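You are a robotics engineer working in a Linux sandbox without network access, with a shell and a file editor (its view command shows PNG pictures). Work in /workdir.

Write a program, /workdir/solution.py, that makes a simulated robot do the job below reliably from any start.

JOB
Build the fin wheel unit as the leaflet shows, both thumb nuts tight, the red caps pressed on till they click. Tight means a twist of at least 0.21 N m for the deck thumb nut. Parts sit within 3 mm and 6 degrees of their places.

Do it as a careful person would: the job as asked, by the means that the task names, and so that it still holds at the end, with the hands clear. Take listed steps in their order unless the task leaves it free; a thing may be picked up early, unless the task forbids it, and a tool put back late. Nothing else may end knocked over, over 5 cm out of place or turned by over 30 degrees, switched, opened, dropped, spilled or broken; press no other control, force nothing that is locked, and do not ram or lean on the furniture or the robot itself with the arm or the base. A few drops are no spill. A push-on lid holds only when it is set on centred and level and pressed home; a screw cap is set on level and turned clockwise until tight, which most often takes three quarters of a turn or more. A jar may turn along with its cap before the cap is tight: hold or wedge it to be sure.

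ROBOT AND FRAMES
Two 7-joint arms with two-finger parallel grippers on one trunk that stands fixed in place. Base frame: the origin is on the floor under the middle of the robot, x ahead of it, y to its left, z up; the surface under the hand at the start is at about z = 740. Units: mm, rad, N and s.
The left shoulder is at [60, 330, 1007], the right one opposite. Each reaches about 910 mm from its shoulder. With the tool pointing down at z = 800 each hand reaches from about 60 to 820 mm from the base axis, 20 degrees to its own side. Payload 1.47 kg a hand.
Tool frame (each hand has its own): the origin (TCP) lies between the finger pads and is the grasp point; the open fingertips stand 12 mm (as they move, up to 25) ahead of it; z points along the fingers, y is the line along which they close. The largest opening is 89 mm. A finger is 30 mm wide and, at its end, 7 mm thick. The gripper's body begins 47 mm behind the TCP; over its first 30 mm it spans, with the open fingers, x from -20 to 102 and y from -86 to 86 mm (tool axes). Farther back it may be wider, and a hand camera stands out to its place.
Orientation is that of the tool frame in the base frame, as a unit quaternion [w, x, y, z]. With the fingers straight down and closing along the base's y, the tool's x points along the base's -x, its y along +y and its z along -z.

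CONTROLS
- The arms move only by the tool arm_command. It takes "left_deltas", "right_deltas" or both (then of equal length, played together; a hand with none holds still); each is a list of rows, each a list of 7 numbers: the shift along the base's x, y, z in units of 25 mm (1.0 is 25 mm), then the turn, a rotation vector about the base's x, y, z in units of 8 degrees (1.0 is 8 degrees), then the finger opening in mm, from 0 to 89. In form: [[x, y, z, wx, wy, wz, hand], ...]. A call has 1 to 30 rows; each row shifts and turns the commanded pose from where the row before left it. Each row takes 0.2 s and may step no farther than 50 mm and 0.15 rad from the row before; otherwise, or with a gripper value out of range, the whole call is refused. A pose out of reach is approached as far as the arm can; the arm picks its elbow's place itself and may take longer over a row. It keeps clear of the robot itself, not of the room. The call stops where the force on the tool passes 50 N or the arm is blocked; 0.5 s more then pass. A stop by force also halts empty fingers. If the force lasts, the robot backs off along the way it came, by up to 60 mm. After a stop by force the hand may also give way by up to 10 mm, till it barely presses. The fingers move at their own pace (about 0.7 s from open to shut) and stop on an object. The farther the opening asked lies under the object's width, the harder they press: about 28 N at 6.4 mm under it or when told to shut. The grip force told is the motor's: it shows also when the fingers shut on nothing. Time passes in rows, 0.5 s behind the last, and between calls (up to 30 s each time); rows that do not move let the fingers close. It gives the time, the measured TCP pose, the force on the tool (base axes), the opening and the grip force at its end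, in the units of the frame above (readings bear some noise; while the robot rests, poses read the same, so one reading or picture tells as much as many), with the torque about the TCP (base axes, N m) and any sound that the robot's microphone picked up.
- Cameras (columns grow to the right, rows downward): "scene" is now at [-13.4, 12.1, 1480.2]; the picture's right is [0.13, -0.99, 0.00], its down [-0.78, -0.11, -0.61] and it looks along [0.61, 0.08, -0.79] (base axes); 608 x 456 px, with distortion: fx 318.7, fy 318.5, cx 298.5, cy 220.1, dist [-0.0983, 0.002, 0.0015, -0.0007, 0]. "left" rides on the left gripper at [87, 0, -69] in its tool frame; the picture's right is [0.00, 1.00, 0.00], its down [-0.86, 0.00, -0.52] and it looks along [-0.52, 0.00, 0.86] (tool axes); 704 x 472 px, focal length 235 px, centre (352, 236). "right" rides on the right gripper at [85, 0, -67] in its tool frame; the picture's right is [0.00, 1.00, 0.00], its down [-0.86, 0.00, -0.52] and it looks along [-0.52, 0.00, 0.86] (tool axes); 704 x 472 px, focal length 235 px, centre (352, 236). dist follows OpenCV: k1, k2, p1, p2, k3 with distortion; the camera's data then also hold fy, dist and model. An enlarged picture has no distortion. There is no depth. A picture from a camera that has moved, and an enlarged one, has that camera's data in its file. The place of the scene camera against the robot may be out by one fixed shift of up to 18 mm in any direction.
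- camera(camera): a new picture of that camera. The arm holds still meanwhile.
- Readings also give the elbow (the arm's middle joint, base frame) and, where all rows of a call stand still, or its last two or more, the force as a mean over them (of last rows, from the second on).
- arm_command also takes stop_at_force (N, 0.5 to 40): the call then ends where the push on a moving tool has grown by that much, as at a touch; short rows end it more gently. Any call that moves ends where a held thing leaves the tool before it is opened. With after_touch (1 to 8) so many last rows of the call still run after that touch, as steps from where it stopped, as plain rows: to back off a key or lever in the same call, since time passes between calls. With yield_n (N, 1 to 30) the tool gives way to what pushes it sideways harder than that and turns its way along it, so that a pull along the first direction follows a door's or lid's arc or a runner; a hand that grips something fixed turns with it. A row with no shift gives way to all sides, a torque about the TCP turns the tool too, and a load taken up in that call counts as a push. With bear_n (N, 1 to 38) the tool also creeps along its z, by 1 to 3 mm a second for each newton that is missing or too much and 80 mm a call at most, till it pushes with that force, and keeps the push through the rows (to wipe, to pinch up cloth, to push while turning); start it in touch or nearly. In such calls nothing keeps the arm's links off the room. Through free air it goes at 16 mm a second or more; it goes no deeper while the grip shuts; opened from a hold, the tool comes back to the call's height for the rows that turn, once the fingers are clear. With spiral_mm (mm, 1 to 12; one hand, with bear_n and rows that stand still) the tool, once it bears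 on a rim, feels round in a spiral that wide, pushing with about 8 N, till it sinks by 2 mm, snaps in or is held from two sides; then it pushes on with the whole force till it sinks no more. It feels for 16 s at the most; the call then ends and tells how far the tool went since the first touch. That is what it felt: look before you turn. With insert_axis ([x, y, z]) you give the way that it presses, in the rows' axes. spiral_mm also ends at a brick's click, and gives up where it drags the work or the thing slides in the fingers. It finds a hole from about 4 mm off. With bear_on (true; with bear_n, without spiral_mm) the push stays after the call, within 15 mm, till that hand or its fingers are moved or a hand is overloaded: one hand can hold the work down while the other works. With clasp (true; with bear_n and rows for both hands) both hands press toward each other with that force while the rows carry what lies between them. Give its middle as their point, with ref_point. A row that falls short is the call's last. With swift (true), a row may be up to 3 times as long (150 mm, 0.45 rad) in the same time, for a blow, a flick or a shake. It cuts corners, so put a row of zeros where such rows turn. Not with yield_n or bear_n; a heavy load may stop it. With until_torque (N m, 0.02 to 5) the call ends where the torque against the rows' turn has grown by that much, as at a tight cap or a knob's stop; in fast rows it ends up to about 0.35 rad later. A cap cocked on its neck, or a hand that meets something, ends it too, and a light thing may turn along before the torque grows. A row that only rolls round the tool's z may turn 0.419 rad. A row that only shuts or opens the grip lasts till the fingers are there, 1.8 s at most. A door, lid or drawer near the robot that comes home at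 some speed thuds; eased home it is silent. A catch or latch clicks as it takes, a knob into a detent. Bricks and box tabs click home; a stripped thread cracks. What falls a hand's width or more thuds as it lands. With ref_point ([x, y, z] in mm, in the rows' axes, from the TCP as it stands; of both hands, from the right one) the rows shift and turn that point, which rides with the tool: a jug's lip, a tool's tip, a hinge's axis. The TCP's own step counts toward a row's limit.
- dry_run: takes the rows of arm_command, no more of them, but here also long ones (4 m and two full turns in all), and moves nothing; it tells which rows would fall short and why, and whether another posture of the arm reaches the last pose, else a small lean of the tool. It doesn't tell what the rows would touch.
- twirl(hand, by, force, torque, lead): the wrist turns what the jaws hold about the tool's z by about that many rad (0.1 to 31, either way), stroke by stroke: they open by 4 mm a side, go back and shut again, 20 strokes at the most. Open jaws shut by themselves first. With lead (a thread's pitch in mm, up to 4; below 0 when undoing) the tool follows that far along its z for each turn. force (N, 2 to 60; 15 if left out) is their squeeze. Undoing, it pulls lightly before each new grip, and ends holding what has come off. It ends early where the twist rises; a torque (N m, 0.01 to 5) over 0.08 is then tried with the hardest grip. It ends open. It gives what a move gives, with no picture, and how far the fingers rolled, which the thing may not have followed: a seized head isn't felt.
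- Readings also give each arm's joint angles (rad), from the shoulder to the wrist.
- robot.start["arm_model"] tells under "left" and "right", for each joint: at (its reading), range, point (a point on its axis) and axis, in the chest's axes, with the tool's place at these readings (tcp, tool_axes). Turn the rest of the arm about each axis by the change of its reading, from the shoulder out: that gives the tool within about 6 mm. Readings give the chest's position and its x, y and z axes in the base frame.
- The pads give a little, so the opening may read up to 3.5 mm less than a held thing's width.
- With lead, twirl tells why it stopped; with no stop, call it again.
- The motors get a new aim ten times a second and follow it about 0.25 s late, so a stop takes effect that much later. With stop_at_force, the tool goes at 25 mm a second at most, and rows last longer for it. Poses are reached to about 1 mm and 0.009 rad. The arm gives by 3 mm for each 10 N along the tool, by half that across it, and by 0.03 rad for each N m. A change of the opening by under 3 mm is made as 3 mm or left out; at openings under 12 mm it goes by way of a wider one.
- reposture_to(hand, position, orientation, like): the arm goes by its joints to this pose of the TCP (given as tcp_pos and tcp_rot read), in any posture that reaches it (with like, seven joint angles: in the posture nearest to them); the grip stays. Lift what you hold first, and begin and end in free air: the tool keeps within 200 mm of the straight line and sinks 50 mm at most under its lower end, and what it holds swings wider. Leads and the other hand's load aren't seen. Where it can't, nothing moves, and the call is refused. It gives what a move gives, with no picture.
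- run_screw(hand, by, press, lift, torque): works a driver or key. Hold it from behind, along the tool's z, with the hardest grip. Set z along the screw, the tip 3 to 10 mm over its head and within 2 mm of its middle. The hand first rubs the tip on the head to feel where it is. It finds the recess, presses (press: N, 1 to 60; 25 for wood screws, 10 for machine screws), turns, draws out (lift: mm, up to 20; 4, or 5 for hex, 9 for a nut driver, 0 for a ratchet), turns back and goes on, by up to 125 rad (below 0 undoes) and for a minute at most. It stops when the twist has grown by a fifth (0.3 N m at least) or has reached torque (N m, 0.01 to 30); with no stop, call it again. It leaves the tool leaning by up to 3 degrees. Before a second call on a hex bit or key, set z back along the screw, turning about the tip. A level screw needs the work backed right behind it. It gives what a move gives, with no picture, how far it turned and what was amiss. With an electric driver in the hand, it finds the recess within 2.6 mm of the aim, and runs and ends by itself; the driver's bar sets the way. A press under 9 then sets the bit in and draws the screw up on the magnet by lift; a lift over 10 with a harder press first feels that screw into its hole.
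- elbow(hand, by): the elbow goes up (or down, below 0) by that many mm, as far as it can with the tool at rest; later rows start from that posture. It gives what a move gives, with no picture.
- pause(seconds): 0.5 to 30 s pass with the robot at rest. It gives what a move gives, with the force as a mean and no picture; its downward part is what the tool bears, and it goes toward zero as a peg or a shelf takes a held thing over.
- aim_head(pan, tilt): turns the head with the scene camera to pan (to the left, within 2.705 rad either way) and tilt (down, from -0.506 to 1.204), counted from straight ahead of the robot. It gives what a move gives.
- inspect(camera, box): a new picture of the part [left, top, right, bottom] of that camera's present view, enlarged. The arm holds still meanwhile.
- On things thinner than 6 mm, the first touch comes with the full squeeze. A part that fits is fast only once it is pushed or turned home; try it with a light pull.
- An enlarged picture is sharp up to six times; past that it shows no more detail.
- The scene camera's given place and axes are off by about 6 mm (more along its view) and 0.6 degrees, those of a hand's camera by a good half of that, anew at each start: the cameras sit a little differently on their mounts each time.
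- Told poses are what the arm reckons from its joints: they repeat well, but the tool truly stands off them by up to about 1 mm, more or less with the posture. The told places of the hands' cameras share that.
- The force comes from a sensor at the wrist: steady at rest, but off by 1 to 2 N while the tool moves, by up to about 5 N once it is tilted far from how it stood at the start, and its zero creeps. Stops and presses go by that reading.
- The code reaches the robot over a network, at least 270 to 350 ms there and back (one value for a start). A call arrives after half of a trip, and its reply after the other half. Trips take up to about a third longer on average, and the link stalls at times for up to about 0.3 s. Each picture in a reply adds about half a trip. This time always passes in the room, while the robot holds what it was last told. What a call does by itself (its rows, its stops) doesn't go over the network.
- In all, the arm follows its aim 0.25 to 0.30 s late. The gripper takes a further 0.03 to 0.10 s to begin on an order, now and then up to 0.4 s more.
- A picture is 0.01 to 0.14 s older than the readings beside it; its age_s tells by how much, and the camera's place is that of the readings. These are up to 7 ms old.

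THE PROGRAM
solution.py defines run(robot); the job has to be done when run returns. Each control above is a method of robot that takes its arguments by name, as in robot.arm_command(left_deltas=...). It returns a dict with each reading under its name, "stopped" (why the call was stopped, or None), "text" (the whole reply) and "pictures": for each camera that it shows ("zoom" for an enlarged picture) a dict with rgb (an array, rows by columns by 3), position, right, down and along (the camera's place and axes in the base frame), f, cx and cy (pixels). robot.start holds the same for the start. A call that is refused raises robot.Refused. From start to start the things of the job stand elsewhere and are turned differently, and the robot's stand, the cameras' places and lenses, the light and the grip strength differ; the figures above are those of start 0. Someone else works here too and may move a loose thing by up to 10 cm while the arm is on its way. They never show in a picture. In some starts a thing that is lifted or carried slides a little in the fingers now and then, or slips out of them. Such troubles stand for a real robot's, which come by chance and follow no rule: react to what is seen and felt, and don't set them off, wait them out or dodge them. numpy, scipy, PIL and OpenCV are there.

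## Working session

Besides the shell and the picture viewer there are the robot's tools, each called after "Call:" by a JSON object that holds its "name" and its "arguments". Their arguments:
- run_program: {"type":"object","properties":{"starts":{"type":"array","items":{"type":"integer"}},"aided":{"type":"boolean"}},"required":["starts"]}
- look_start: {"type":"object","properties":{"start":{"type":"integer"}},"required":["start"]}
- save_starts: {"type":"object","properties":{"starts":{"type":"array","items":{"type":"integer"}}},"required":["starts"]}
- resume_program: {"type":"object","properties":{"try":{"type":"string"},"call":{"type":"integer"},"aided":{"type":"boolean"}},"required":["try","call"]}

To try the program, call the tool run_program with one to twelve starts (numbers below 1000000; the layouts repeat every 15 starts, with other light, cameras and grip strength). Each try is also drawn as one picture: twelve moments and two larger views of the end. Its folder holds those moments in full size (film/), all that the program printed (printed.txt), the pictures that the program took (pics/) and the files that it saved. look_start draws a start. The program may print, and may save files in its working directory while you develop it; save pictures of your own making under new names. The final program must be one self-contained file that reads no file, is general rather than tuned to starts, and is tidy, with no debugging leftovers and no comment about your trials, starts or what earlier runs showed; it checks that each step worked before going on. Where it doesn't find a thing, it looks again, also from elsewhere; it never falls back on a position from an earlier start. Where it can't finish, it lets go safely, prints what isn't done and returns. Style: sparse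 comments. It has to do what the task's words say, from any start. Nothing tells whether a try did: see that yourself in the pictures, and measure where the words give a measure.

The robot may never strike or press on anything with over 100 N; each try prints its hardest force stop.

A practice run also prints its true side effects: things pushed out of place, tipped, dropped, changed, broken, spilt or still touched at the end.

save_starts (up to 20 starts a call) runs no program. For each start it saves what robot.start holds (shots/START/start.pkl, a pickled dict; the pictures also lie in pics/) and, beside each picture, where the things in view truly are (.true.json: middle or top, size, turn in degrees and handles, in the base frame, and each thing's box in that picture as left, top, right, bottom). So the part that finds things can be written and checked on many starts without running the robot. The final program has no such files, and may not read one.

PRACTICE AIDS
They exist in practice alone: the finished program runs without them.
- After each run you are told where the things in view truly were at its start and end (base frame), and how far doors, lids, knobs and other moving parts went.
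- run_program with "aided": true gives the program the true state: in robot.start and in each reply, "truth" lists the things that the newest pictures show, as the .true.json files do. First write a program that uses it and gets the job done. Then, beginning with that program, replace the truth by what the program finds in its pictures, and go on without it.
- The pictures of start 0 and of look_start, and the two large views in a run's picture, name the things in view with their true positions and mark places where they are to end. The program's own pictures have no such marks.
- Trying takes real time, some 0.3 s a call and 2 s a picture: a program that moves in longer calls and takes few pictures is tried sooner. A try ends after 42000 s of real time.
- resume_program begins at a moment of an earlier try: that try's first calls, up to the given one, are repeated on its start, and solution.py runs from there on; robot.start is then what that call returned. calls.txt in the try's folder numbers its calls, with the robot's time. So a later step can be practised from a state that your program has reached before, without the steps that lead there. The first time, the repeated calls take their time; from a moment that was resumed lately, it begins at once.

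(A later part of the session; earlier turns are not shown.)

```bash
cd /workdir && ls && ls src dev && wc -l src/*.py dev/*.py && cat src/a_head.py src/b_shapes.py
```

```text
dev
pics
runs
shots
solution.py
src
start0
dev:
H6.npy
basepos.py
cal.pkl
collect.py
common.py
lib0.py
t1.py
t2.py
t3.py
t4.py
t5.py
t6.py
v0.py

src:
a_head.py
b_shapes.py
b_vision.py
c_arm.py
   62 src/a_head.py
  102 src/b_shapes.py
  350 src/b_vision.py
   98 src/c_arm.py
   22 dev/basepos.py
  226 dev/collect.py
   22 dev/common.py
   26 dev/lib0.py
   21 dev/t1.py
   69 dev/t2.py
    8 dev/t3.py
   14 dev/t4.py
    7 dev/t5.py
   30 dev/t6.py
   24 dev/v0.py
 1081 total
"""Builds the fin wheel unit: idler, drive gears, deck plate, thumb nuts, wheels and caps.

Lengths are in mm. A pose is a position and a 3 x 3 matrix whose columns are its axes.
A part's origin is the middle of its underside.
"""
from dataclasses import dataclass, field
from itertools import product

import cv2
import numpy as np
from scipy.spatial.transform import Rotation

UP = np.array([0.0, 0.0, 1.0])
TABLE_Z = 740.0


class Stuck(Exception):
    """A step can't be done."""


# ---------------------------------------------------------------- geometry

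def turn(vector):
    return Rotation.from_rotvec(vector).as_matrix()


def turn_of(matrix):
    return Rotation.from_matrix(matrix).as_rotvec()


def spin(degrees):
    return turn(UP * np.radians(degrees))


def wrap(angle, period=360.0):
    return (angle + period / 2) % period - period / 2


def heading(vector):
    return np.degrees(np.arctan2(vector[1], vector[0]))


def unit(v):
    return v / np.maximum(np.linalg.norm(v, axis=-1, keepdims=True), 1e-9)


def apart(a, b):
    return float(np.hypot(a[0] - b[0], a[1] - b[1]))


def at_height(point, z):
    return np.array([point[0], point[1], z], float)


def lean_of(axes):
    return np.degrees(np.arccos(np.clip(axes[2, 2], -1, 1)))


def tool_axes(yaw, tilt=0.0):
    """Fingers down, the camera toward the heading yaw, the fingertips swung that way by tilt."""
    return spin(yaw) @ turn([0, -np.radians(tilt), 0]) @ np.diag([1.0, -1.0, -1.0])


# ---------------------------------------------------------------- the kit

ANY, DARKER, LIGHTER, ORANGE = (0, 0, 0), (-0.6, -0.6, -0.6), (1, 0, 0), (1, 0, -0.5)


def circle(radius, z, centre=(0, 0), inside=ANY, n=48):
    """Edge samples as rows of point, direction, the inside's contrast and whether it shows the spin."""
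    a = np.arange(n) * 2 * np.pi / n
    c, s, o = np.cos(a), np.sin(a), np.ones(n)
    return np.column_stack([centre[0] + radius * c, centre[1] + radius * s, z * o, -s, c, 0 * o,
                            np.tile(inside, (n, 1)), 0 * o])


def polygon(corners, z, per_side, inside=ANY):
    rows = []
    for a, b in zip(corners, np.roll(corners, -1, axis=0)):
        for k in np.linspace(0.12, 0.88, per_side):
            rows.append([*(a + k * (b - a)), z, *unit(b - a), 0, *inside, 1])
    return np.array(rows)


def hexagon(flats, z):
    a = np.radians(30 + 60 * np.arange(6))
    return polygon(flats / np.sqrt(3) * np.column_stack([np.cos(a), np.sin(a)]), z, 9)


def rectangle(length, width, z, per_side):
    return polygon(np.array([[1, 1], [-1, 1], [-1, -1], [1, -1]]) * [length / 2, width / 2], z, per_side)


@dataclass(eq=False)
class Shape:
    name: str
    edges: np.ndarray
    solids: list                  # upright cylinders: x, y, radius, bottom, top
    period: float = 0.0           # degrees after which its spin repeats
    grip: float = 0.0             # width between the pads
    tips: float = 0.0             # height of the fingertips above its underside
    looks: list = field(default_factory=list)   # rings of one colour: colour, height, inner and outer radius

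    @property
    def height(self):
        return max(s[4] for s in self.solids)

    @property
    def radius(self):
        return max(np.hypot(s[0], s[1]) + s[2] for s in self.solids)


# The unit's frame: x away from the robot, y to its left, z = 0 on the table.
SHAFTS = [(25, 45), (25, -45), (-25, 45), (-25, -45)]
IDLER_PIN = (25, 0)
POSTS = [(0, 110), (0, -110)]
BASE_SIZE, PLATE_SIZE, HANDLE_SIZE = (140, 270, 16), (250, 110, 4), (27, 17, 22)
COLLAR_Z, IDLER_PIN_Z, POST_Z, STUD_Z, SHAFT_Z, WHEEL_Z = 19.0, 40.5, 44.0, 59.0, 74.0, 51.0

BASE = Shape("base", np.vstack(
    [circle(9.8, COLLAR_Z, c, ORANGE, 32) for c in SHAFTS + [IDLER_PIN]]
    + [circle(2.6, SHAFT_Z, c, LIGHTER, 16) for c in SHAFTS]
    + [circle(3.05, STUD_Z, c, LIGHTER, 16) for c in POSTS]),
    [(*c, 5, 16, 66) for c in SHAFTS] + [(*c, 4, 66, SHAFT_Z - 1.4) for c in SHAFTS]
    + [(*IDLER_PIN, 5, 16, IDLER_PIN_Z)] + [(*c, 9, 16, POST_Z) for c in POSTS]
    + [(*c, 4, POST_Z, STUD_Z - 1) for c in POSTS])
IDLER = Shape("idler gear", np.vstack([circle(5.25, 22, inside=DARKER), circle(10, 22), circle(16.9, 10)]),
              [(0, 0, 16.9, 0, 10), (0, 0, 22.5, 0, 7), (0, 0, 11, 10, 21), (0, 0, 10, 21, 22)], 0, 22, 12,
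              [("light", 8, 9, 17), ("light", 22, 6, 10), ("light", 14, 5, 11), ("clear", 8, 26, 31)])
GEAR = Shape("drive gear", np.vstack([circle(5.25, 46, inside=DARKER), hexagon(15.4, 46), circle(21.9, 10, n=72)]),
             [(0, 0, 21.9, 0, 10), (0, 0, 27.5, 0, 7), (0, 0, 11, 10, 32), (0, 0, 9, 32, 45), (0, 0, 7.5, 45, 46)],
             60, 22, 14, [("dark", 8, 0, 16), ("dark", 8, 16, 24), ("dark", 43, 0, 7), ("clear", 8, 32, 37)])
NUT = Shape("thumb nut", np.vstack([circle(4.7, 30, inside=DARKER), circle(13, 30), circle(8, 0)]),
            [(0, 0, 8, 0, 18), (0, 0, 14, 18, 29), (0, 0, 13, 29, 30)], 0, 28, 14,
            [("dark", 28, 0, 12), ("dark", 20, 0, 12), ("dark", 6, 0, 6), ("clear", 24, 20, 25)])
WHEEL_EDGES = np.vstack([circle(23.5, 14, n=72), hexagon(20, 14)])
WHEEL_SOLIDS = [(0, 0, 24.5, 0, 13), (0, 0, 23.5, 13, 14)]
GREY_WHEEL = Shape("pulling wheel", WHEEL_EDGES, WHEEL_SOLIDS, 60, 49, 2.5,
                   [("light", 14, 13, 18), ("light", 14, 18, 23), ("unlit", 14, 0, 8), ("clear", 10, 29, 34)])
GOLD_WHEEL = Shape("sealing wheel", WHEEL_EDGES, WHEEL_SOLIDS, 60, 49, 2.5,
                   [("gold", 14, 13, 18), ("gold", 14, 18, 23), ("clear", 10, 29, 34)])
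CAP = Shape("wheel cap", np.vstack([circle(12.5, 13.3), circle(13, 0)]), [(0, 0, 13, 0, 12.5), (0, 0, 12, 12.5, 14)],
            0, 26, 2.5, [("red", 13, 0, 11), ("red", 3, 0, 11), ("clear", 7, 19, 24)])
PLATE = Shape("deck plate", np.vstack(
    [circle(13, 4, (y, x), DARKER) for x, y in SHAFTS] + [circle(5.5, 4, (y, x), DARKER, 24) for x, y in POSTS]
    + [rectangle(249, 109, 4, 20), rectangle(*HANDLE_SIZE, 6)]),
    [(x, 0, 8, 4, 22) for x in (-5.5, 0, 5.5)], 180, 17, 6.5)
SMALL_PARTS = [GEAR, IDLER, GREY_WHEEL, GOLD_WHEEL, NUT, CAP]


@dataclass(eq=False)
class Part:
    shape: Shape
    pos: np.ndarray
    axes: np.ndarray = field(default_factory=lambda: np.eye(3))
    fit: float = 0.0

    @property
    def yaw(self):
        return heading(self.axes[:, 0])

    def point(self, local):
        return self.pos + np.asarray(local, float) @ self.axes.T
```

```bash
cd /workdir && cat src/b_vision.py
```

```text
# ---------------------------------------------------------------- seeing

def sample(image, uv, outside=cv2.BORDER_CONSTANT):
    uv = np.clip(uv, -9, 9999).astype(np.float32)
    return cv2.remap(image, uv[..., 0], uv[..., 1], cv2.INTER_LINEAR, borderMode=outside)


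class View:
    """A picture without distortion, its camera corrected by mount, and the hand that may stand in it."""

    def __init__(self, picture, mount, hand=None):
        self.told = picture["position"], np.column_stack([picture[k] for k in ("right", "down", "along")])
        self.f, self.centre = picture["f"], np.array([picture["cx"], picture["cy"]])
        self.image = cv2.GaussianBlur(picture["rgb"].astype(np.float32), (0, 0), 0.8)
        self.size = np.array(self.image.shape[1::-1])
        self.hand = hand
        self.correct(mount)

    def correct(self, mount):
        pos, axes = self.told
        self.pos, self.axes = pos + axes @ mount[:3], axes @ turn(mount[3:])

    def project(self, points):
        local = (points - self.pos) @ self.axes
        return self.f * local[..., :2] / np.maximum(local[..., 2:], 1.0) + self.centre

    def scale(self, point):
        """Pixels per mm at a point."""
        return self.f / max((point - self.pos) @ self.axes[:, 2], 1.0)

    def shows(self, points):
        uv = self.project(points)
        seen = np.all((uv > 2) & (uv < self.size - 3), axis=-1)
        if self.hand:
            pos, axes, opening = self.hand
            start, eye = (points - pos) @ axes, (self.pos - pos) @ axes
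            way = eye - start + 1e-9
            for low, high in finger_boxes(opening):
                a, b = (low - 0.8 - start) / way, (high + 0.8 - start) / way
                enter, leave = np.minimum(a, b).max(-1), np.maximum(a, b).min(-1)
                seen &= (enter > leave) | (leave < 0) | (enter > 1)
        return seen

    def grain(self, sigma):
        """The direction of the edges, as a doubled angle weighted by their clearness."""
        tone = cv2.GaussianBlur(np.sqrt(self.image + 8), (0, 0), sigma)
        gy, gx = np.gradient(tone, axis=(0, 1))
        power = (gx * gx + gy * gy).sum(2)
        doubled = np.dstack([(gx * gx - gy * gy).sum(2), (2 * gx * gy).sum(2)])
        floor = max(12 * np.median(power), (0.12 / sigma) ** 2)
        return cv2.GaussianBlur(doubled / (power + floor)[..., None], (0, 0), sigma).astype(np.float32)

    def colours(self):
        """Masks of the kit's colours, told from the mat's green in the same picture."""
        r, g, b = cv2.split(self.image + 3)
        warm, cool = np.log(r / g), np.log(b / g)
        greenish = (warm < -0.35) & (cool < 0.1) & (g > 20)
        if greenish.mean() < 0.02:
            mat_warm, mat_cool, mat_light = -0.8, -0.2, np.median(g)
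        else:
            mat_warm, mat_cool, mat_light = (np.median(c[greenish]) for c in (warm, cool, g))
        cool, light = cool - mat_cool, g / mat_light
        cold = warm < 0.45 * mat_warm
        red = (warm > 0.9) & (r > 0.45 * mat_light) & (cool > -0.7)
        gold = (warm > 0.05) & (cool < -0.55) & (r > 0.45 * mat_light)
        blue = cold & (cool > 0.38) & (b > 0.45 * mat_light)
        green = cold & ~blue & (light > 0.4)
        rest = ~(red | gold | blue | green)
        masks = dict(red=red, gold=gold, blue=blue, green=green, light=rest & (light > 0.95), dark=rest & (light <= 0.95))
        masks.update(clear=green | blue, unlit=~masks["light"])
        return masks


def unhidden(view, part, others=()):
    """Which of the part's edge samples the camera can see."""
    points = part.point(part.shape.edges[:, :3])
    seen = view.shows(points)
    for body in (part, *others):
        start = (points - body.pos) @ body.axes
        way = (view.pos - points) @ body.axes + 1e-9
        for x, y, radius, bottom, top in body.shape.solids:
            a, b = (bottom + 0.2 - start[:, 2]) / way[:, 2], (top - 0.2 - start[:, 2]) / way[:, 2]
            enter, leave = np.maximum(np.minimum(a, b), 0), np.maximum(a, b)
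            off = start[:, :2] - (x, y)
            nearest = np.clip(-(off * way[:, :2]).sum(1) / (way[:, :2] ** 2).sum(1), enter, leave)
            miss = np.linalg.norm(off + nearest[:, None] * way[:, :2], axis=1)
            seen &= (leave < enter) | (miss > radius - 0.15)
    return seen


def projected(view, edges, pos, axes):
    """Where edge samples lie in the picture and their inward normals there, for one pose or many."""
    points = pos[..., None, :] + edges[:, :3] @ np.swapaxes(axes, -1, -2)
    uv = view.project(points)
    along = unit(view.project(points + 0.2 * edges[:, 3:6] @ np.swapaxes(axes, -1, -2)) - uv)
    return uv, np.stack([along[..., 1], -along[..., 0]], -1)


def best_pose(view, grain, edges, positions, axes):
    """Of many poses, the one whose edges agree best with the picture."""
    positions, axes = np.broadcast_arrays(np.asarray(positions)[..., None], np.asarray(axes))
    positions, axes = positions[..., 0].reshape(-1, 3), axes.reshape(-1, 3, 3)
    scores = []
    for k in range(0, len(axes), 2000):
        uv, n = projected(view, edges, positions[k:k + 2000], axes[k:k + 2000])
        g = sample(grain, uv)
        scores.append((g[..., 0] * (n[..., 0] ** 2 - n[..., 1] ** 2) + g[..., 1] * 2 * n[..., 0] * n[..., 1]).mean(1))
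    best = np.argmax(np.concatenate(scores))
    return positions[best], axes[best]


def match_edges(view, part, reach, others=()):
    """For the visible edge samples: the picture's edge within reach mm across them, and how clear it is."""
    edges = part.shape.edges[unhidden(view, part, others)]
    if len(edges) < 12:
        return edges[:0, :3], np.zeros((0, 2)), np.zeros((0, 2)), np.zeros(0)
    uv, normal = projected(view, edges, part.pos, part.axes)
    pixels = max(reach * view.scale(part.pos), 2.0)
    offsets = np.arange(-np.ceil(pixels) - 1, np.ceil(pixels) + 1.1, 0.5)
    line = uv[:, None] + offsets[:, None] * normal[:, None]
    side = normal[:, None, ::-1] * (1, -1)
    profile = sum(sample(view.image, line + k * side, cv2.BORDER_REPLICATE) for k in (-1, 0, 1)) / 3
    slope = (profile[:, 2:] - profile[:, :-2]) / np.sqrt(profile.mean((1, 2), keepdims=True) + 8)
    offsets, inside = offsets[1:-1], edges[:, None, 6:9]
    strength = np.where(inside.any(2), (slope * inside).sum(2), np.linalg.norm(slope, axis=2))
    k = 1 + np.argmax((strength * np.exp(-(offsets / pixels) ** 2))[:, 1:-1], axis=1)
    rows = np.arange(len(k))
    for _ in range(2):
        k = np.clip(k + np.argmax([strength[rows, k + d] for d in (-1, 0, 1)], axis=0) - 1, 1, len(offsets) - 2)
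    before, peak, after = (strength[rows, k + d] for d in (-1, 0, 1))
    fine = np.clip(0.25 * (after - before) / np.maximum(2 * peak - before - after, 1e-6), -0.5, 0.5)
    weight = np.clip(peak / 0.6 - 0.3, 0, 1) * (peak >= np.maximum(before, after))
    return edges[:, :3], uv + (offsets[k] + fine)[:, None] * normal, normal, weight


def misfit(view, part, matches):
    """The matched edges' distances from the part's, in mm."""
    points, targets, normal, _ = matches
    return ((view.project(part.point(points)) - targets) * normal).sum(1) / view.scale(part.pos)


def settle(errors, weights, x, slacks):
    """Robust least squares. x is in units of its prior spread; slacks are the errors expected, round by round."""
    for slack in slacks:
        e = errors(x)
        slopes = np.column_stack([(errors(x + 1e-3 * d) - e) / 1e-3 for d in np.eye(len(x))])
        w = weights / (slack ** 2 + e ** 2)
        x = x - np.linalg.solve(slopes.T * w @ slopes + np.eye(len(x)), slopes.T * w @ e + x)
    return x


def refine(view, part, freedom, frame=np.eye(3), others=(), reaches=(1.5, 0.8, 0.5)):
    """Fits the part's pose to the picture's edges.

    freedom: how far it may shift along (mm) and turn about (degrees) the frame's axes. Sets fit, the share
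    of its visible edges that were found.
    """
    freedom = np.asarray(freedom, float)
    free = freedom > 0
    pivot = UP * part.shape.height / 2

    def moved(x):
        change = np.zeros(6)
        change[free] = x * freedom[free]
        axes = turn(frame @ np.radians(change[3:])) @ part.axes
        return Part(part.shape, part.point(pivot) + frame @ change[:3] - axes @ pivot, axes)

    x = np.zeros(free.sum())
    for reach in reaches:
        matches = match_edges(view, moved(x), reach, others)
        if not len(matches[0]):
            return Part(part.shape, part.pos, part.axes)
        x = settle(lambda x: misfit(view, moved(x), matches), matches[3] / 3, x, np.array([0.6, 0.3, 0.25]) * reach)
    found = moved(x)
    close = abs(misfit(view, found, matches)) < max(0.25, 0.7 / view.scale(found.pos))
    found.fit = float((close * matches[3]).sum() / max(len(close), 40))
    return found


def spread(limit, step):
    n = int(round(limit / step))
    return np.arange(-n, n + 1) * step


def locate(view, guess, within, others=(), freedom=(3, 3, 0, 0, 0, 5)):
    """The exact place and spin of an upright part that stands within so many mm of the guess."""
    shape, pos, axes = guess.shape, guess.pos, guess.axes
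    edges = shape.edges[unhidden(view, guess, others)]
    if len(edges) < 30:
        return Part(shape, pos, axes)
    grain = view.grain(max(1.0, 0.45 * view.scale(pos)))
    places = pos + np.array(list(product(spread(within, 0.7), spread(within, 0.7), [0])))
    if shape is PLATE:
        pos, axes = best_pose(view, grain, edges[::4], places, np.array([spin(a) @ axes for a in spread(3, 0.75)])[:, None])
    else:
        plain = edges[edges[:, 9] == 0]
        pos, axes = best_pose(view, grain, plain if len(plain) else edges, places, axes)
        if shape.period:
            spins = np.array([spin(a) @ axes for a in spread(shape.period / 2, 1.5)])
            pos, axes = best_pose(view, grain, shape.edges[shape.edges[:, 9] == 1], pos, spins)
    return refine(view, Part(shape, pos, axes), np.multiply(freedom, [1] * 5 + [shape.period > 0]), others=others)


def disc(radius, inner=0.0):
    n = int(np.ceil(radius))
    r = np.hypot(*np.mgrid[-n:n + 1, -n:n + 1])
    return ((r <= radius) & (r >= inner)).astype(np.uint8)


class Map:
    """What some views show of a patch of the table, seen from above."""
    CELL = 2.0

    def __init__(self, views, low, high):
        self.views, self.low = views, np.array(low, float)
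        xs, ys = (np.arange(a, b, self.CELL) for a, b in zip(low, high))
        self.xy = np.stack(np.meshgrid(xs, ys, indexing="ij"), -1)
        self.masks = [view.colours() for view in views]
        self.levels = {}

    def level(self, height):
        """For each view, the pixels of the cells at that height and which cells are taken from it."""
        if height not in self.levels:
            points = np.dstack([self.xy, np.full(self.xy.shape[:2], TABLE_Z + height)])
            taken, self.levels[height] = np.zeros(points.shape[:2], bool), []
            for view in self.views:
                seen = view.shows(points) & ~taken
                taken |= seen
                self.levels[height].append((view.project(points), seen))
        return self.levels[height]

    def seen(self, height):
        return sum(seen.astype(np.float32) for _, seen in self.level(height))

    def colour(self, name, height):
        return sum(sample(masks[name].astype(np.float32), uv) * seen
                   for masks, (uv, seen) in zip(self.masks, self.level(height)))

    def cell(self, points):
        index = np.round((np.asarray(points)[..., :2] - self.low) / self.CELL).astype(int)
        return tuple(np.moveaxis(np.clip(index, 0, np.array(self.xy.shape[:2]) - 1), -1, 0))

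    def regions(self, mask):
        count, labels = cv2.connectedComponents(mask.astype(np.uint8))
        return [labels == k for k in range(1, count)]

    def rectangle(self, region):
        """Middle, length, width and heading of the rectangle round a region."""
        corners = cv2.boxPoints(cv2.minAreaRect(self.xy[region].astype(np.float32)))
        short, long = sorted((corners[1] - corners[0], corners[2] - corners[1]), key=np.linalg.norm)
        return corners.mean(0), np.linalg.norm(long), np.linalg.norm(short), heading(long)

    def bulky(self, mask, size):
        return cv2.morphologyEx(mask.astype(np.uint8), cv2.MORPH_OPEN, disc(size / 2 / self.CELL)) > 0

    def base(self):
        """The blue base, placed by its five orange collars."""
        blue = cv2.morphologyEx((self.colour("blue", 16) > 0.5).astype(np.uint8), cv2.MORPH_CLOSE, disc(8))
        regions = [r for r in self.regions(self.bulky(blue, 50)) if r.sum() * self.CELL ** 2 > 12000]
        if not regions:
            return None
        region = max(regions, key=np.sum)
        orange = self.colour("gold", COLLAR_Z) + self.colour("red", COLLAR_Z) + 0.4 * self.colour("dark", COLLAR_Z)
        near = cv2.filter2D(orange, -1, disc(5) / disc(5).sum())
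        centres, best = self.xy[region], None
        for yaw in spread(30, 2):
            collars = np.array(SHAFTS + [IDLER_PIN]) @ spin(yaw)[:2, :2].T
            score = np.sqrt(np.maximum(near[self.cell(centres[:, None] + collars)], 0)).mean(1)
            if best is None or score.max() > best.fit:
                best = Part(BASE, at_height(centres[score.argmax()], TABLE_Z), spin(yaw), score.max())
        return best if best.fit > 0.3 else None

    def surroundings(self):
        """The cells beyond the free mat: floor, leaflet and bin."""
        regions = self.regions(self.bulky(self.colour("clear", 0) < 0.5, 76))
        return sum((r for r in regions if r[0].any() or r[-1].any() or r[:, 0].any() or r[:, -1].any()),
                   np.zeros(self.xy.shape[:2], bool))

    def plate(self, allowed):
        light = cv2.morphologyEx(((self.colour("light", 4) > 0.5) & allowed).astype(np.uint8), cv2.MORPH_CLOSE, disc(2))
        for contour in cv2.findContours(light, cv2.RETR_EXTERNAL, cv2.CHAIN_APPROX_SIMPLE)[0]:
            cv2.drawContours(light, [contour], -1, 1, -1)
        for region in self.regions(self.bulky(light, 60)):
            middle, length, width, yaw = self.rectangle(region)
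            if abs(length - PLATE_SIZE[0]) < 30 and abs(width - PLATE_SIZE[1]) < 22:
                return Part(PLATE, at_height(middle, TABLE_Z), spin(yaw), 1.0)
        return None

    def small_parts(self, allowed):
        """The upright small parts whose middles lie in the allowed cells."""
        found = []
        for shape in SMALL_PARTS:
            shares = []
            for colour, height, inner, outer in shape.looks:
                ring = disc(outer / self.CELL, inner / self.CELL).astype(np.float32)
                counted = self.seen(height) - (self.colour("blue", height) if colour == "dark" else 0)
                hits, total = (cv2.filter2D(m, -1, ring / ring.sum()) for m in (self.colour(colour, height), counted))
                shares.append((hits + 0.04) / (total + 0.06))
            body, around = np.array(shares[:-1]), shares[-1]
            score = 0.75 * body.mean(0) + 0.25 * around
            score *= allowed & (body.min(0) > 0.6) & (around > 0.4) & (self.seen(shape.height) > 0)
            for _ in range(8):
                peak = np.unravel_index(score.argmax(), score.shape)
                if score[peak] < 0.78:
                    break
                off = np.linalg.norm(self.xy - self.xy[peak], axis=-1)
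                weight = np.maximum(score - score[peak] + 0.03, 0) * (off < 9)
                middle = (self.xy * weight[..., None]).sum((0, 1)) / weight.sum()
                found.append(Part(shape, at_height(middle, TABLE_Z), fit=float(score[peak])))
                score[off < 1.5 * shape.radius] = 0
        kept = []
        for part in sorted(found, key=lambda p: -p.fit - 0.1 * (p.shape is GEAR)):
            if all(apart(part.pos, k.pos) > 0.85 * (part.shape.radius + k.shape.radius) for k in kept):
                kept.append(part)
        return kept


def calibrate(views, base, mount, base_freedom):
    """The camera's mount and the base's pose that agree with all the views, and the share of edges that fit."""
    matched = []
    for view in views:
        view.correct(mount)
        guess = Map([view], base.pos[:2] - (140, 200), base.pos[:2] + (140, 200)).base()
        if guess:
            guess = refine(view, guess, (10, 10, 20, 0, 0, 5), reaches=(5, 4, 3))
            guess = refine(view, guess, (10, 10, 20, 1, 1, 5), reaches=(3, 2, 1, 0.6))
            if guess.fit > 0.45:
                matched.append((view, match_edges(view, guess, 0.6)))
    if not matched:
        return mount, base, 0
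    freedom = np.array([8, 8, 12, 0.008, 0.008, 0.008, *base_freedom])

    def moved(x):
        change = x * freedom
        for view, _ in matched:
            view.correct(change[:6])
        return change[:6], Part(BASE, base.pos + change[6:9], spin(change[9]) @ base.axes)

    def errors(x):
        part = moved(x)[1]
        return np.concatenate([misfit(view, part, m) for view, m in matched])

    weights = np.concatenate([m[3] for _, m in matched]) / 30
    x = settle(errors, weights, np.zeros(10), (20, 5, 2, 1, 0.6, 0.4, 0.4, 0.4))
    mount, base = moved(x)
    good = sum(np.median(abs(misfit(view, base, m))[m[3] > 0.5]) < max(0.4, 0.6 / view.scale(base.pos))
               for view, m in matched)
    return mount, base, good
```

```bash
cd /workdir && cat src/c_arm.py dev/collect.py dev/common.py
```

```text
# ---------------------------------------------------------------- arms

OPEN = 89.0
ARM_LENGTH, WRIST_BACK, WRIST_SIDE = 648.0, 247.0, 76.0


def tip_ahead(opening):
    return float(np.interp(opening, [0, 10, 28, 40, 49, 55, 70, 89],
                           [24.5, 25.2, 25.2, 24.2, 23.0, 22.0, 18.8, 12.3]))


def finger_boxes(opening):
    """Boxes (low and high corner, tool frame) that hold the fingers and their links."""
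    tip, half = tip_ahead(opening), opening / 2
    boxes = []
    for inner, outer, front, back in ((0, 7.5, 0, 14), (0, 12, 14, 28), (0, 16, 28, 42), (2, 30, 42, 58), (0, 44, 58, 85)):
        for side in (1, -1):
            ys = sorted((side * (half + inner), side * (half + outer)))
            boxes.append((np.array([-15, ys[0], tip - back]), np.array([15, ys[1], tip - front])))
    return boxes


class Arm:
    def __init__(self, robot, side):
        self.robot, self.side = robot, side
        self.sign = 1 if side == "left" else -1
        start = robot.start
        self.shoulder = np.array(start["chest position"]) + start["arm_model"][side]["point"][0]
        self.opening = OPEN
        self.mount = np.zeros(6)
        self.read(start)

    def read(self, reply):
        w, x, y, z = reply[self.side + "_tcp_rot"]
        self.axes = Rotation.from_quat([x, y, z, w]).as_matrix()
        self.pos = np.array(reply[self.side + "_tcp_pos"], float)
        self.force = np.array(reply[self.side + "_ft_force"], float)
        self.width = reply[self.side + "_gripper_width"]
        self.joints = reply[self.side + "_joint angles"]
        return reply

    def bearing(self, pos):
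        return heading(pos - self.shoulder)

    def spare_reach(self, pos, axes):
        """How far the arm could still stretch at this pose."""
        back = pos - WRIST_BACK * axes[:, 2] - self.shoulder
        along = back @ axes[:, 2]
        across = np.linalg.norm(back - along * axes[:, 2])
        return ARM_LENGTH - np.hypot(along, across - WRIST_SIDE)

    def send(self, steps, **options):
        """Plays (shift, rotation vector) steps at the present finger opening."""
        rows = [[*map(float, np.divide(shift, 25)), *map(float, np.degrees(rot) / 8), float(self.opening)]
                for shift, rot in steps]
        for first in range(0, len(rows), 30):
            reply = self.read(self.robot.arm_command(**{self.side + "_deltas": rows[first:first + 30]}, **options))
            if reply["stopped"]:
                break
        return reply

    def fingers(self, opening):
        self.opening = min(max(opening, 0.0), OPEN)
        return self.send([(np.zeros(3), np.zeros(3))])

    def shift(self, by, step=25.0, **options):
        n = max(1, int(np.ceil(np.linalg.norm(by) / step)))
        return self.send([(np.divide(by, n), np.zeros(3))] * n, **options)

    def path(self, pos, axes, step):
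        """Steps to a pose. The wrist unwinds past the arm's bearing and the way bends in where reach is short."""
        yaw0, yaw1 = heading(self.axes[:, 1]) + 90, heading(axes[:, 1]) + 90
        wound = self.bearing(self.pos) + self.sign * np.clip(np.degrees(self.joints[6]), -90, 90)
        yaw0 = wound + wrap(yaw0 - wound)
        yaw1 = self.bearing(pos) + wrap(yaw1 - self.bearing(pos))
        rest = spin(-yaw0) @ self.axes
        swing = turn_of(spin(-yaw1) @ axes @ rest.T)
        angle = np.radians(abs(yaw1 - yaw0)) + np.linalg.norm(swing)
        n = max(1, int(np.ceil(max(np.linalg.norm(pos - self.pos) / step, angle / 0.14))))
        poses = [(self.pos, self.axes)]
        for k in np.arange(1, n + 1) / n:
            p = self.pos + k * (pos - self.pos)
            a = spin(yaw0 + k * (yaw1 - yaw0)) @ turn(k * swing) @ rest
            short = min(self.spare_reach(p, a), 0.0) if k < 1 else 0.0
            poses.append((p + 1.2 * short * unit(at_height(p - self.shoulder, 0)), a))
        steps = []
        for (p0, a0), (p1, a1) in zip(poses, poses[1:]):
            parts = int(np.linalg.norm(p1 - p0) // 48) + 1
            steps += [((p1 - p0) / parts, turn_of(a1 @ a0.T) / parts)] * parts
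        return steps

    def move(self, pos, axes=None, step=35.0, **options):
        return self.send(self.path(np.asarray(pos, float), self.axes if axes is None else axes, step), **options)

    def is_at(self, pos, axes, mm, degrees):
        off = np.degrees(np.linalg.norm(turn_of(axes @ self.axes.T)))
        return np.linalg.norm(pos - self.pos) < mm and off < degrees
"""Builds the fin wheel unit: idler, drive gears, deck plate, thumb nuts, wheels and caps.

Lengths are in mm. A pose is a position and a 3 x 3 matrix whose columns are its axes.
A part's origin is the middle of its underside.
"""
from dataclasses import dataclass, field
from itertools import product

import cv2
import numpy as np
from scipy.optimize import least_squares
from scipy.spatial.transform import Rotation

UP = np.array([0.0, 0.0, 1.0])
TABLE_Z = 740.0


class Stuck(Exception):
    """A step can't be done."""


# ---------------------------------------------------------------- geometry

def turn(vector):
    return Rotation.from_rotvec(vector).as_matrix()


def turn_of(matrix):
    return Rotation.from_matrix(matrix).as_rotvec()


def spin(degrees):
    return turn(UP * np.radians(degrees))


def wrap(angle, period=360.0):
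    return (angle + period / 2) % period - period / 2


def heading(vector):
    return np.degrees(np.arctan2(vector[1], vector[0]))


def unit(v):
    return v / np.maximum(np.linalg.norm(v, axis=-1, keepdims=True), 1e-9)


def apart(a, b):
    return float(np.hypot(a[0] - b[0], a[1] - b[1]))


def at_height(point, z):
    return np.array([point[0], point[1], z], float)


def lean_of(axes):
    return np.degrees(np.arccos(np.clip(axes[2, 2], -1, 1)))


def tool_axes(yaw, tilt=0.0):
    """Fingers down, the camera toward the heading yaw, the fingertips swung that way by tilt."""
    return spin(yaw) @ turn([0, -np.radians(tilt), 0]) @ np.diag([1.0, -1.0, -1.0])


# ---------------------------------------------------------------- arms

OPEN = 89.0
ARM_LENGTH, WRIST_BACK, WRIST_SIDE = 648.0, 247.0, 76.0


def tip_ahead(opening):
    return float(np.interp(opening, [0, 10, 28, 40, 49, 55, 70, 89],
                           [24.5, 25.2, 25.2, 24.2, 23.0, 22.0, 18.8, 12.3]))


class Arm:
    def __init__(self, robot, side):
        self.robot, self.side = robot, side
        self.sign = 1 if side == "left" else -1
        start = robot.start
        self.shoulder = np.array(start["chest position"]) + start["arm_model"][side]["point"][0]
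        self.opening = OPEN
        self.mount = np.zeros(6)
        self.read(start)

    def read(self, reply):
        w, x, y, z = reply[self.side + "_tcp_rot"]
        self.axes = Rotation.from_quat([x, y, z, w]).as_matrix()
        self.pos = np.array(reply[self.side + "_tcp_pos"], float)
        self.force = np.array(reply[self.side + "_ft_force"], float)
        self.width = reply[self.side + "_gripper_width"]
        self.joints = reply[self.side + "_joint angles"]
        return reply

    def bearing(self, pos):
        return heading(pos - self.shoulder)

    def spare_reach(self, pos, axes):
        """How far the arm could still stretch at this pose."""
        back = pos - WRIST_BACK * axes[:, 2] - self.shoulder
        along = back @ axes[:, 2]
        across = np.linalg.norm(back - along * axes[:, 2])
        return ARM_LENGTH - np.hypot(along, across - WRIST_SIDE)

    def send(self, steps, **options):
        """Plays (shift, rotation vector) steps at the present finger opening."""
        rows = [[*map(float, np.divide(shift, 25)), *map(float, np.degrees(rot) / 8), float(self.opening)]
                for shift, rot in steps]
        for first in range(0, len(rows), 30):
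            reply = self.read(self.robot.arm_command(**{self.side + "_deltas": rows[first:first + 30]}, **options))
            if reply["stopped"]:
                break
        return reply

    def fingers(self, opening):
        self.opening = min(max(opening, 0.0), OPEN)
        return self.send([(np.zeros(3), np.zeros(3))])

    def shift(self, by, step=25.0, **options):
        n = max(1, int(np.ceil(np.linalg.norm(by) / step)))
        return self.send([(np.divide(by, n), np.zeros(3))] * n, **options)

    def path(self, pos, axes, step):
        """Steps to a pose. The wrist unwinds past the arm's bearing and the way bends in where reach is short."""
        yaw0, yaw1 = heading(self.axes[:, 1]) + 90, heading(axes[:, 1]) + 90
        wound = self.bearing(self.pos) + self.sign * np.clip(np.degrees(self.joints[6]), -90, 90)
        yaw0 = wound + wrap(yaw0 - wound)
        yaw1 = self.bearing(pos) + wrap(yaw1 - self.bearing(pos))
        rest = spin(-yaw0) @ self.axes
        swing = turn_of(spin(-yaw1) @ axes @ rest.T)
        angle = np.radians(abs(yaw1 - yaw0)) + np.linalg.norm(swing)
        n = max(1, int(np.ceil(max(np.linalg.norm(pos - self.pos) / step, angle / 0.14))))
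        poses = [(self.pos, self.axes)]
        for k in np.arange(1, n + 1) / n:
            p = self.pos + k * (pos - self.pos)
            a = spin(yaw0 + k * (yaw1 - yaw0)) @ turn(k * swing) @ rest
            short = min(self.spare_reach(p, a), 0.0) if k < 1 else 0.0
            poses.append((p + 1.2 * short * unit(at_height(p - self.shoulder, 0)), a))
        steps = []
        for (p0, a0), (p1, a1) in zip(poses, poses[1:]):
            parts = int(np.linalg.norm(p1 - p0) // 48) + 1
            steps += [((p1 - p0) / parts, turn_of(a1 @ a0.T) / parts)] * parts
        return steps

    def move(self, pos, axes=None, step=35.0, **options):
        return self.send(self.path(np.asarray(pos, float), self.axes if axes is None else axes, step), **options)

    def is_at(self, pos, axes, mm, degrees):
        off = np.degrees(np.linalg.norm(turn_of(axes @ self.axes.T)))
        return np.linalg.norm(pos - self.pos) < mm and off < degrees
import numpy as np, cv2, json, glob
from scipy.spatial.transform import Rotation as Rot
from scipy.optimize import least_squares
def load(f):
    p={k:(np.array(v) if isinstance(v,list) else v) for k,v in json.load(open(f[:-4]+'.json')).items()}
    p['rgb']=cv2.imread(f)[...,::-1].copy(); return p
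def proj(p,X):
    d=np.asarray(X,float)-p['position']; z=d@p['along']
    return np.stack([p['f']*(d@p['right'])/z+p['cx'],p['f']*(d@p['down'])/z+p['cy']],-1)
def ortho(p,c,half,res=.2):
    a=np.arange(-half,half+res/2,res)
    G=np.stack([c[0]-a[:,None]+0*a,c[1]-a[None,:]+0*a[:,None],np.full((len(a),len(a)),c[2])],-1)
    uv=proj(p,G).astype('f4')
    return cv2.remap(p['rgb'],uv[...,0],uv[...,1],cv2.INTER_CUBIC)
def corr(p,h):
    B=np.stack([p['right'],p['down'],p['along']],1); B2=B@Rot.from_rotvec(h[3:]).as_matrix()
    return dict(p,position=p['position']+B@h[:3],right=B2[:,0],down=B2[:,1],along=B2[:,2])
def grid(im,half,res):
    im=(255*(im[...,::-1]/255.)**.6).astype('u1').copy(); m=int(round(half/res))
    for k in range(-int(half)//5*5,int(half)+1,5):
        q=int(round(m+k/res))
        for k2 in range(-int(half)//5*5,int(half)+1,5):
            cv2.circle(im,(q,int(round(m+k2/res))),1,(0,0,255) if k and k2 else (0,255,255),-1)
    return im
_f=open("dbg.txt","w")
def print(*a): _f.write(" ".join(map(str,a))+"\n"); _f.flush()
def park(a): a.move([400,a.sign*610,960],tool_axes(a.sign*40))
def look_pose(a,target,roll,more=0,dist=200):
    h=a.bearing(target)
    for t in range(5,60,3):
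        A=tool_axes(h,t+more)@spin(roll)
        d=A@np.array([-np.sin(np.radians(20)),0,np.cos(np.radians(20))])
        p=target-dist*d-A@[87,0,-69]
        p[2]=max(p[2],870)
        if a.spare_reach(p,A)>15: return p,A
def run(robot):
    import json
    arms=[Arm(robot,s) for s in ('left','right')]
    p=robot.start['pictures']['scene']
    xs=np.arange(850,350,-3.); ys=np.arange(750,-750,-3.)
    G=np.stack(list(np.meshgrid(xs,ys,indexing='ij'))+[np.full((len(xs),len(ys)),750.)],-1)
    for a in arms:
        a.move([470,a.sign*380,1000],tool_axes(a.sign*100)); park(a); print(a.pos,a.joints)
    log=[]
    def shot(cam,box,tag):
        r=robot.inspect(camera=cam,box=box) if box else robot.camera(camera=cam)
        q=list(r['pictures'].values())[0]
        a=arms[cam=='right']
        log.append(dict(tag=tag,cam=cam,pic=q,truth=r['truth'],pos=a.pos,axes=a.axes,opening=a.opening)); return q,r
    robot.aim_head(pan=0,tilt=0.85)
    q,r=shot('scene',None,'scene'); truth=r['truth']
    truth=truth['things'] if isinstance(truth,dict) else truth
    uv=proj(q,G).astype('f4'); f=cv2.remap(q['rgb'],uv[...,0],uv[...,1],cv2.INTER_LINEAR).astype(float)
    m=((f[...,2]>1.15*f[...,1])&(f[...,2]>1.6*f[...,0])&(f[...,2]>35)).astype('u1')
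    m=cv2.morphologyEx(m,cv2.MORPH_CLOSE,np.ones((5,5)))
    n,l,s,c=cv2.connectedComponentsWithStats(m); k=1+np.argmax(s[1:,4])
    bc=G[l==k].mean(0); print('base',bc)
    for dy in (380,0,-380):
        u=proj(q,[650,bc[1]+dy,740]); shot('scene',[int(u[0]-112),int(u[1]-84),int(u[0]+112),int(u[1]+84)],'tile')
    for a in arms:
        for roll,more in ((0,0),(75,0),(0,25),(-75,0)):
            P,A=look_pose(a,at_height(bc,775),roll,more); r=a.move(P,A); print(a.side,roll,more,P.round(),(a.pos-P).round(1),a.joints,r['stopped'])
            shot(a.side,[176,80,528,316],'cal')
        seen=set()
        for t in truth:
            c=np.array(t['centre'])
            if (c[1]>bc[1])!=(a.sign>0) or t['name'] in seen: continue
            seen.add(t['name'])
            for tilt in range(5,50,3):
                A=tool_axes(a.bearing(c),tilt); P=at_height(c,880)-at_height(A[:,2]*25,0)
                if a.spare_reach(P,A)>10: break
            r=a.move(P,A); print(t['name'],c,tilt,(a.pos-P).round(1),a.joints,r['stopped'])
            q,r=shot(a.side,None,'wide')
            u=proj(q,c); shot(a.side,[int(u[0]-176),int(u[1]-118),int(u[0]+176),int(u[1]+118)],'hover')
        park(a)
    import pickle; pickle.dump(log,open('log.pkl','wb'))
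import pickle,glob,sys,time,json
for f in ('a_head','b_shapes','b_vision','c_arm'): exec(open(f'/workdir/src/{f}.py').read(),globals())
NAME={'drive gear':GEAR,'idler gear':IDLER,'pulling wheel':GREY_WHEEL,'sealing wheel':GOLD_WHEEL,'deck thumb nut':NUT,'wheel cap':CAP,'deck plate':PLATE}
def mkview(l,mount=np.zeros(6)): return View(l['pic'],mount,(l['pos'],l['axes'],l['opening']) if l['cam']!='scene' else None)
def overlay(view,parts,zoom=2,half=None,others=(),gamma=.6):
    im=(255*(np.clip(view.image,0,255)[...,::-1]/255.)**gamma).astype('u1'); im=cv2.resize(im,None,fx=zoom,fy=zoom,interpolation=cv2.INTER_CUBIC)
    for p in parts:
        uv=(view.project(p.point(p.shape.edges[unhidden(view,p,others),:3]))+.5)*zoom-.5
        for u in uv: cv2.circle(im,(int(u[0]*16),int(u[1]*16)),12,(0,0,255) if p.shape is not CAP else (255,255,0),-1,cv2.LINE_AA,4)
    if half:
        c=(view.project(parts[0].point(UP*parts[0].shape.height/2))*zoom); r=int(half*view.scale(parts[0].pos)*zoom)
        im=cv2.resize(cv2.getRectSubPix(im,(2*r,2*r),(float(c[0]),float(c[1]))),(380,380),interpolation=cv2.INTER_AREA)
    return im
def sheet(ims,n,path):
    ims=list(ims)
    while len(ims)%n: ims.append(ims[0]*0)
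    cv2.imwrite(path,np.vstack([np.hstack(ims[i:i+n]) for i in range(0,len(ims),n)]))
np.set_printoptions(precision=2,suppress=True,linewidth=200)
def classim(view):
    m=view.colours(); im=np.zeros(view.image.shape,'u1')
    for k,c in dict(red=(0,0,255),gold=(0,190,255),blue=(255,80,0),green=(0,110,0),light=(255,255,255),dark=(30,30,30)).items(): im[m[k]]=c
    return im
```

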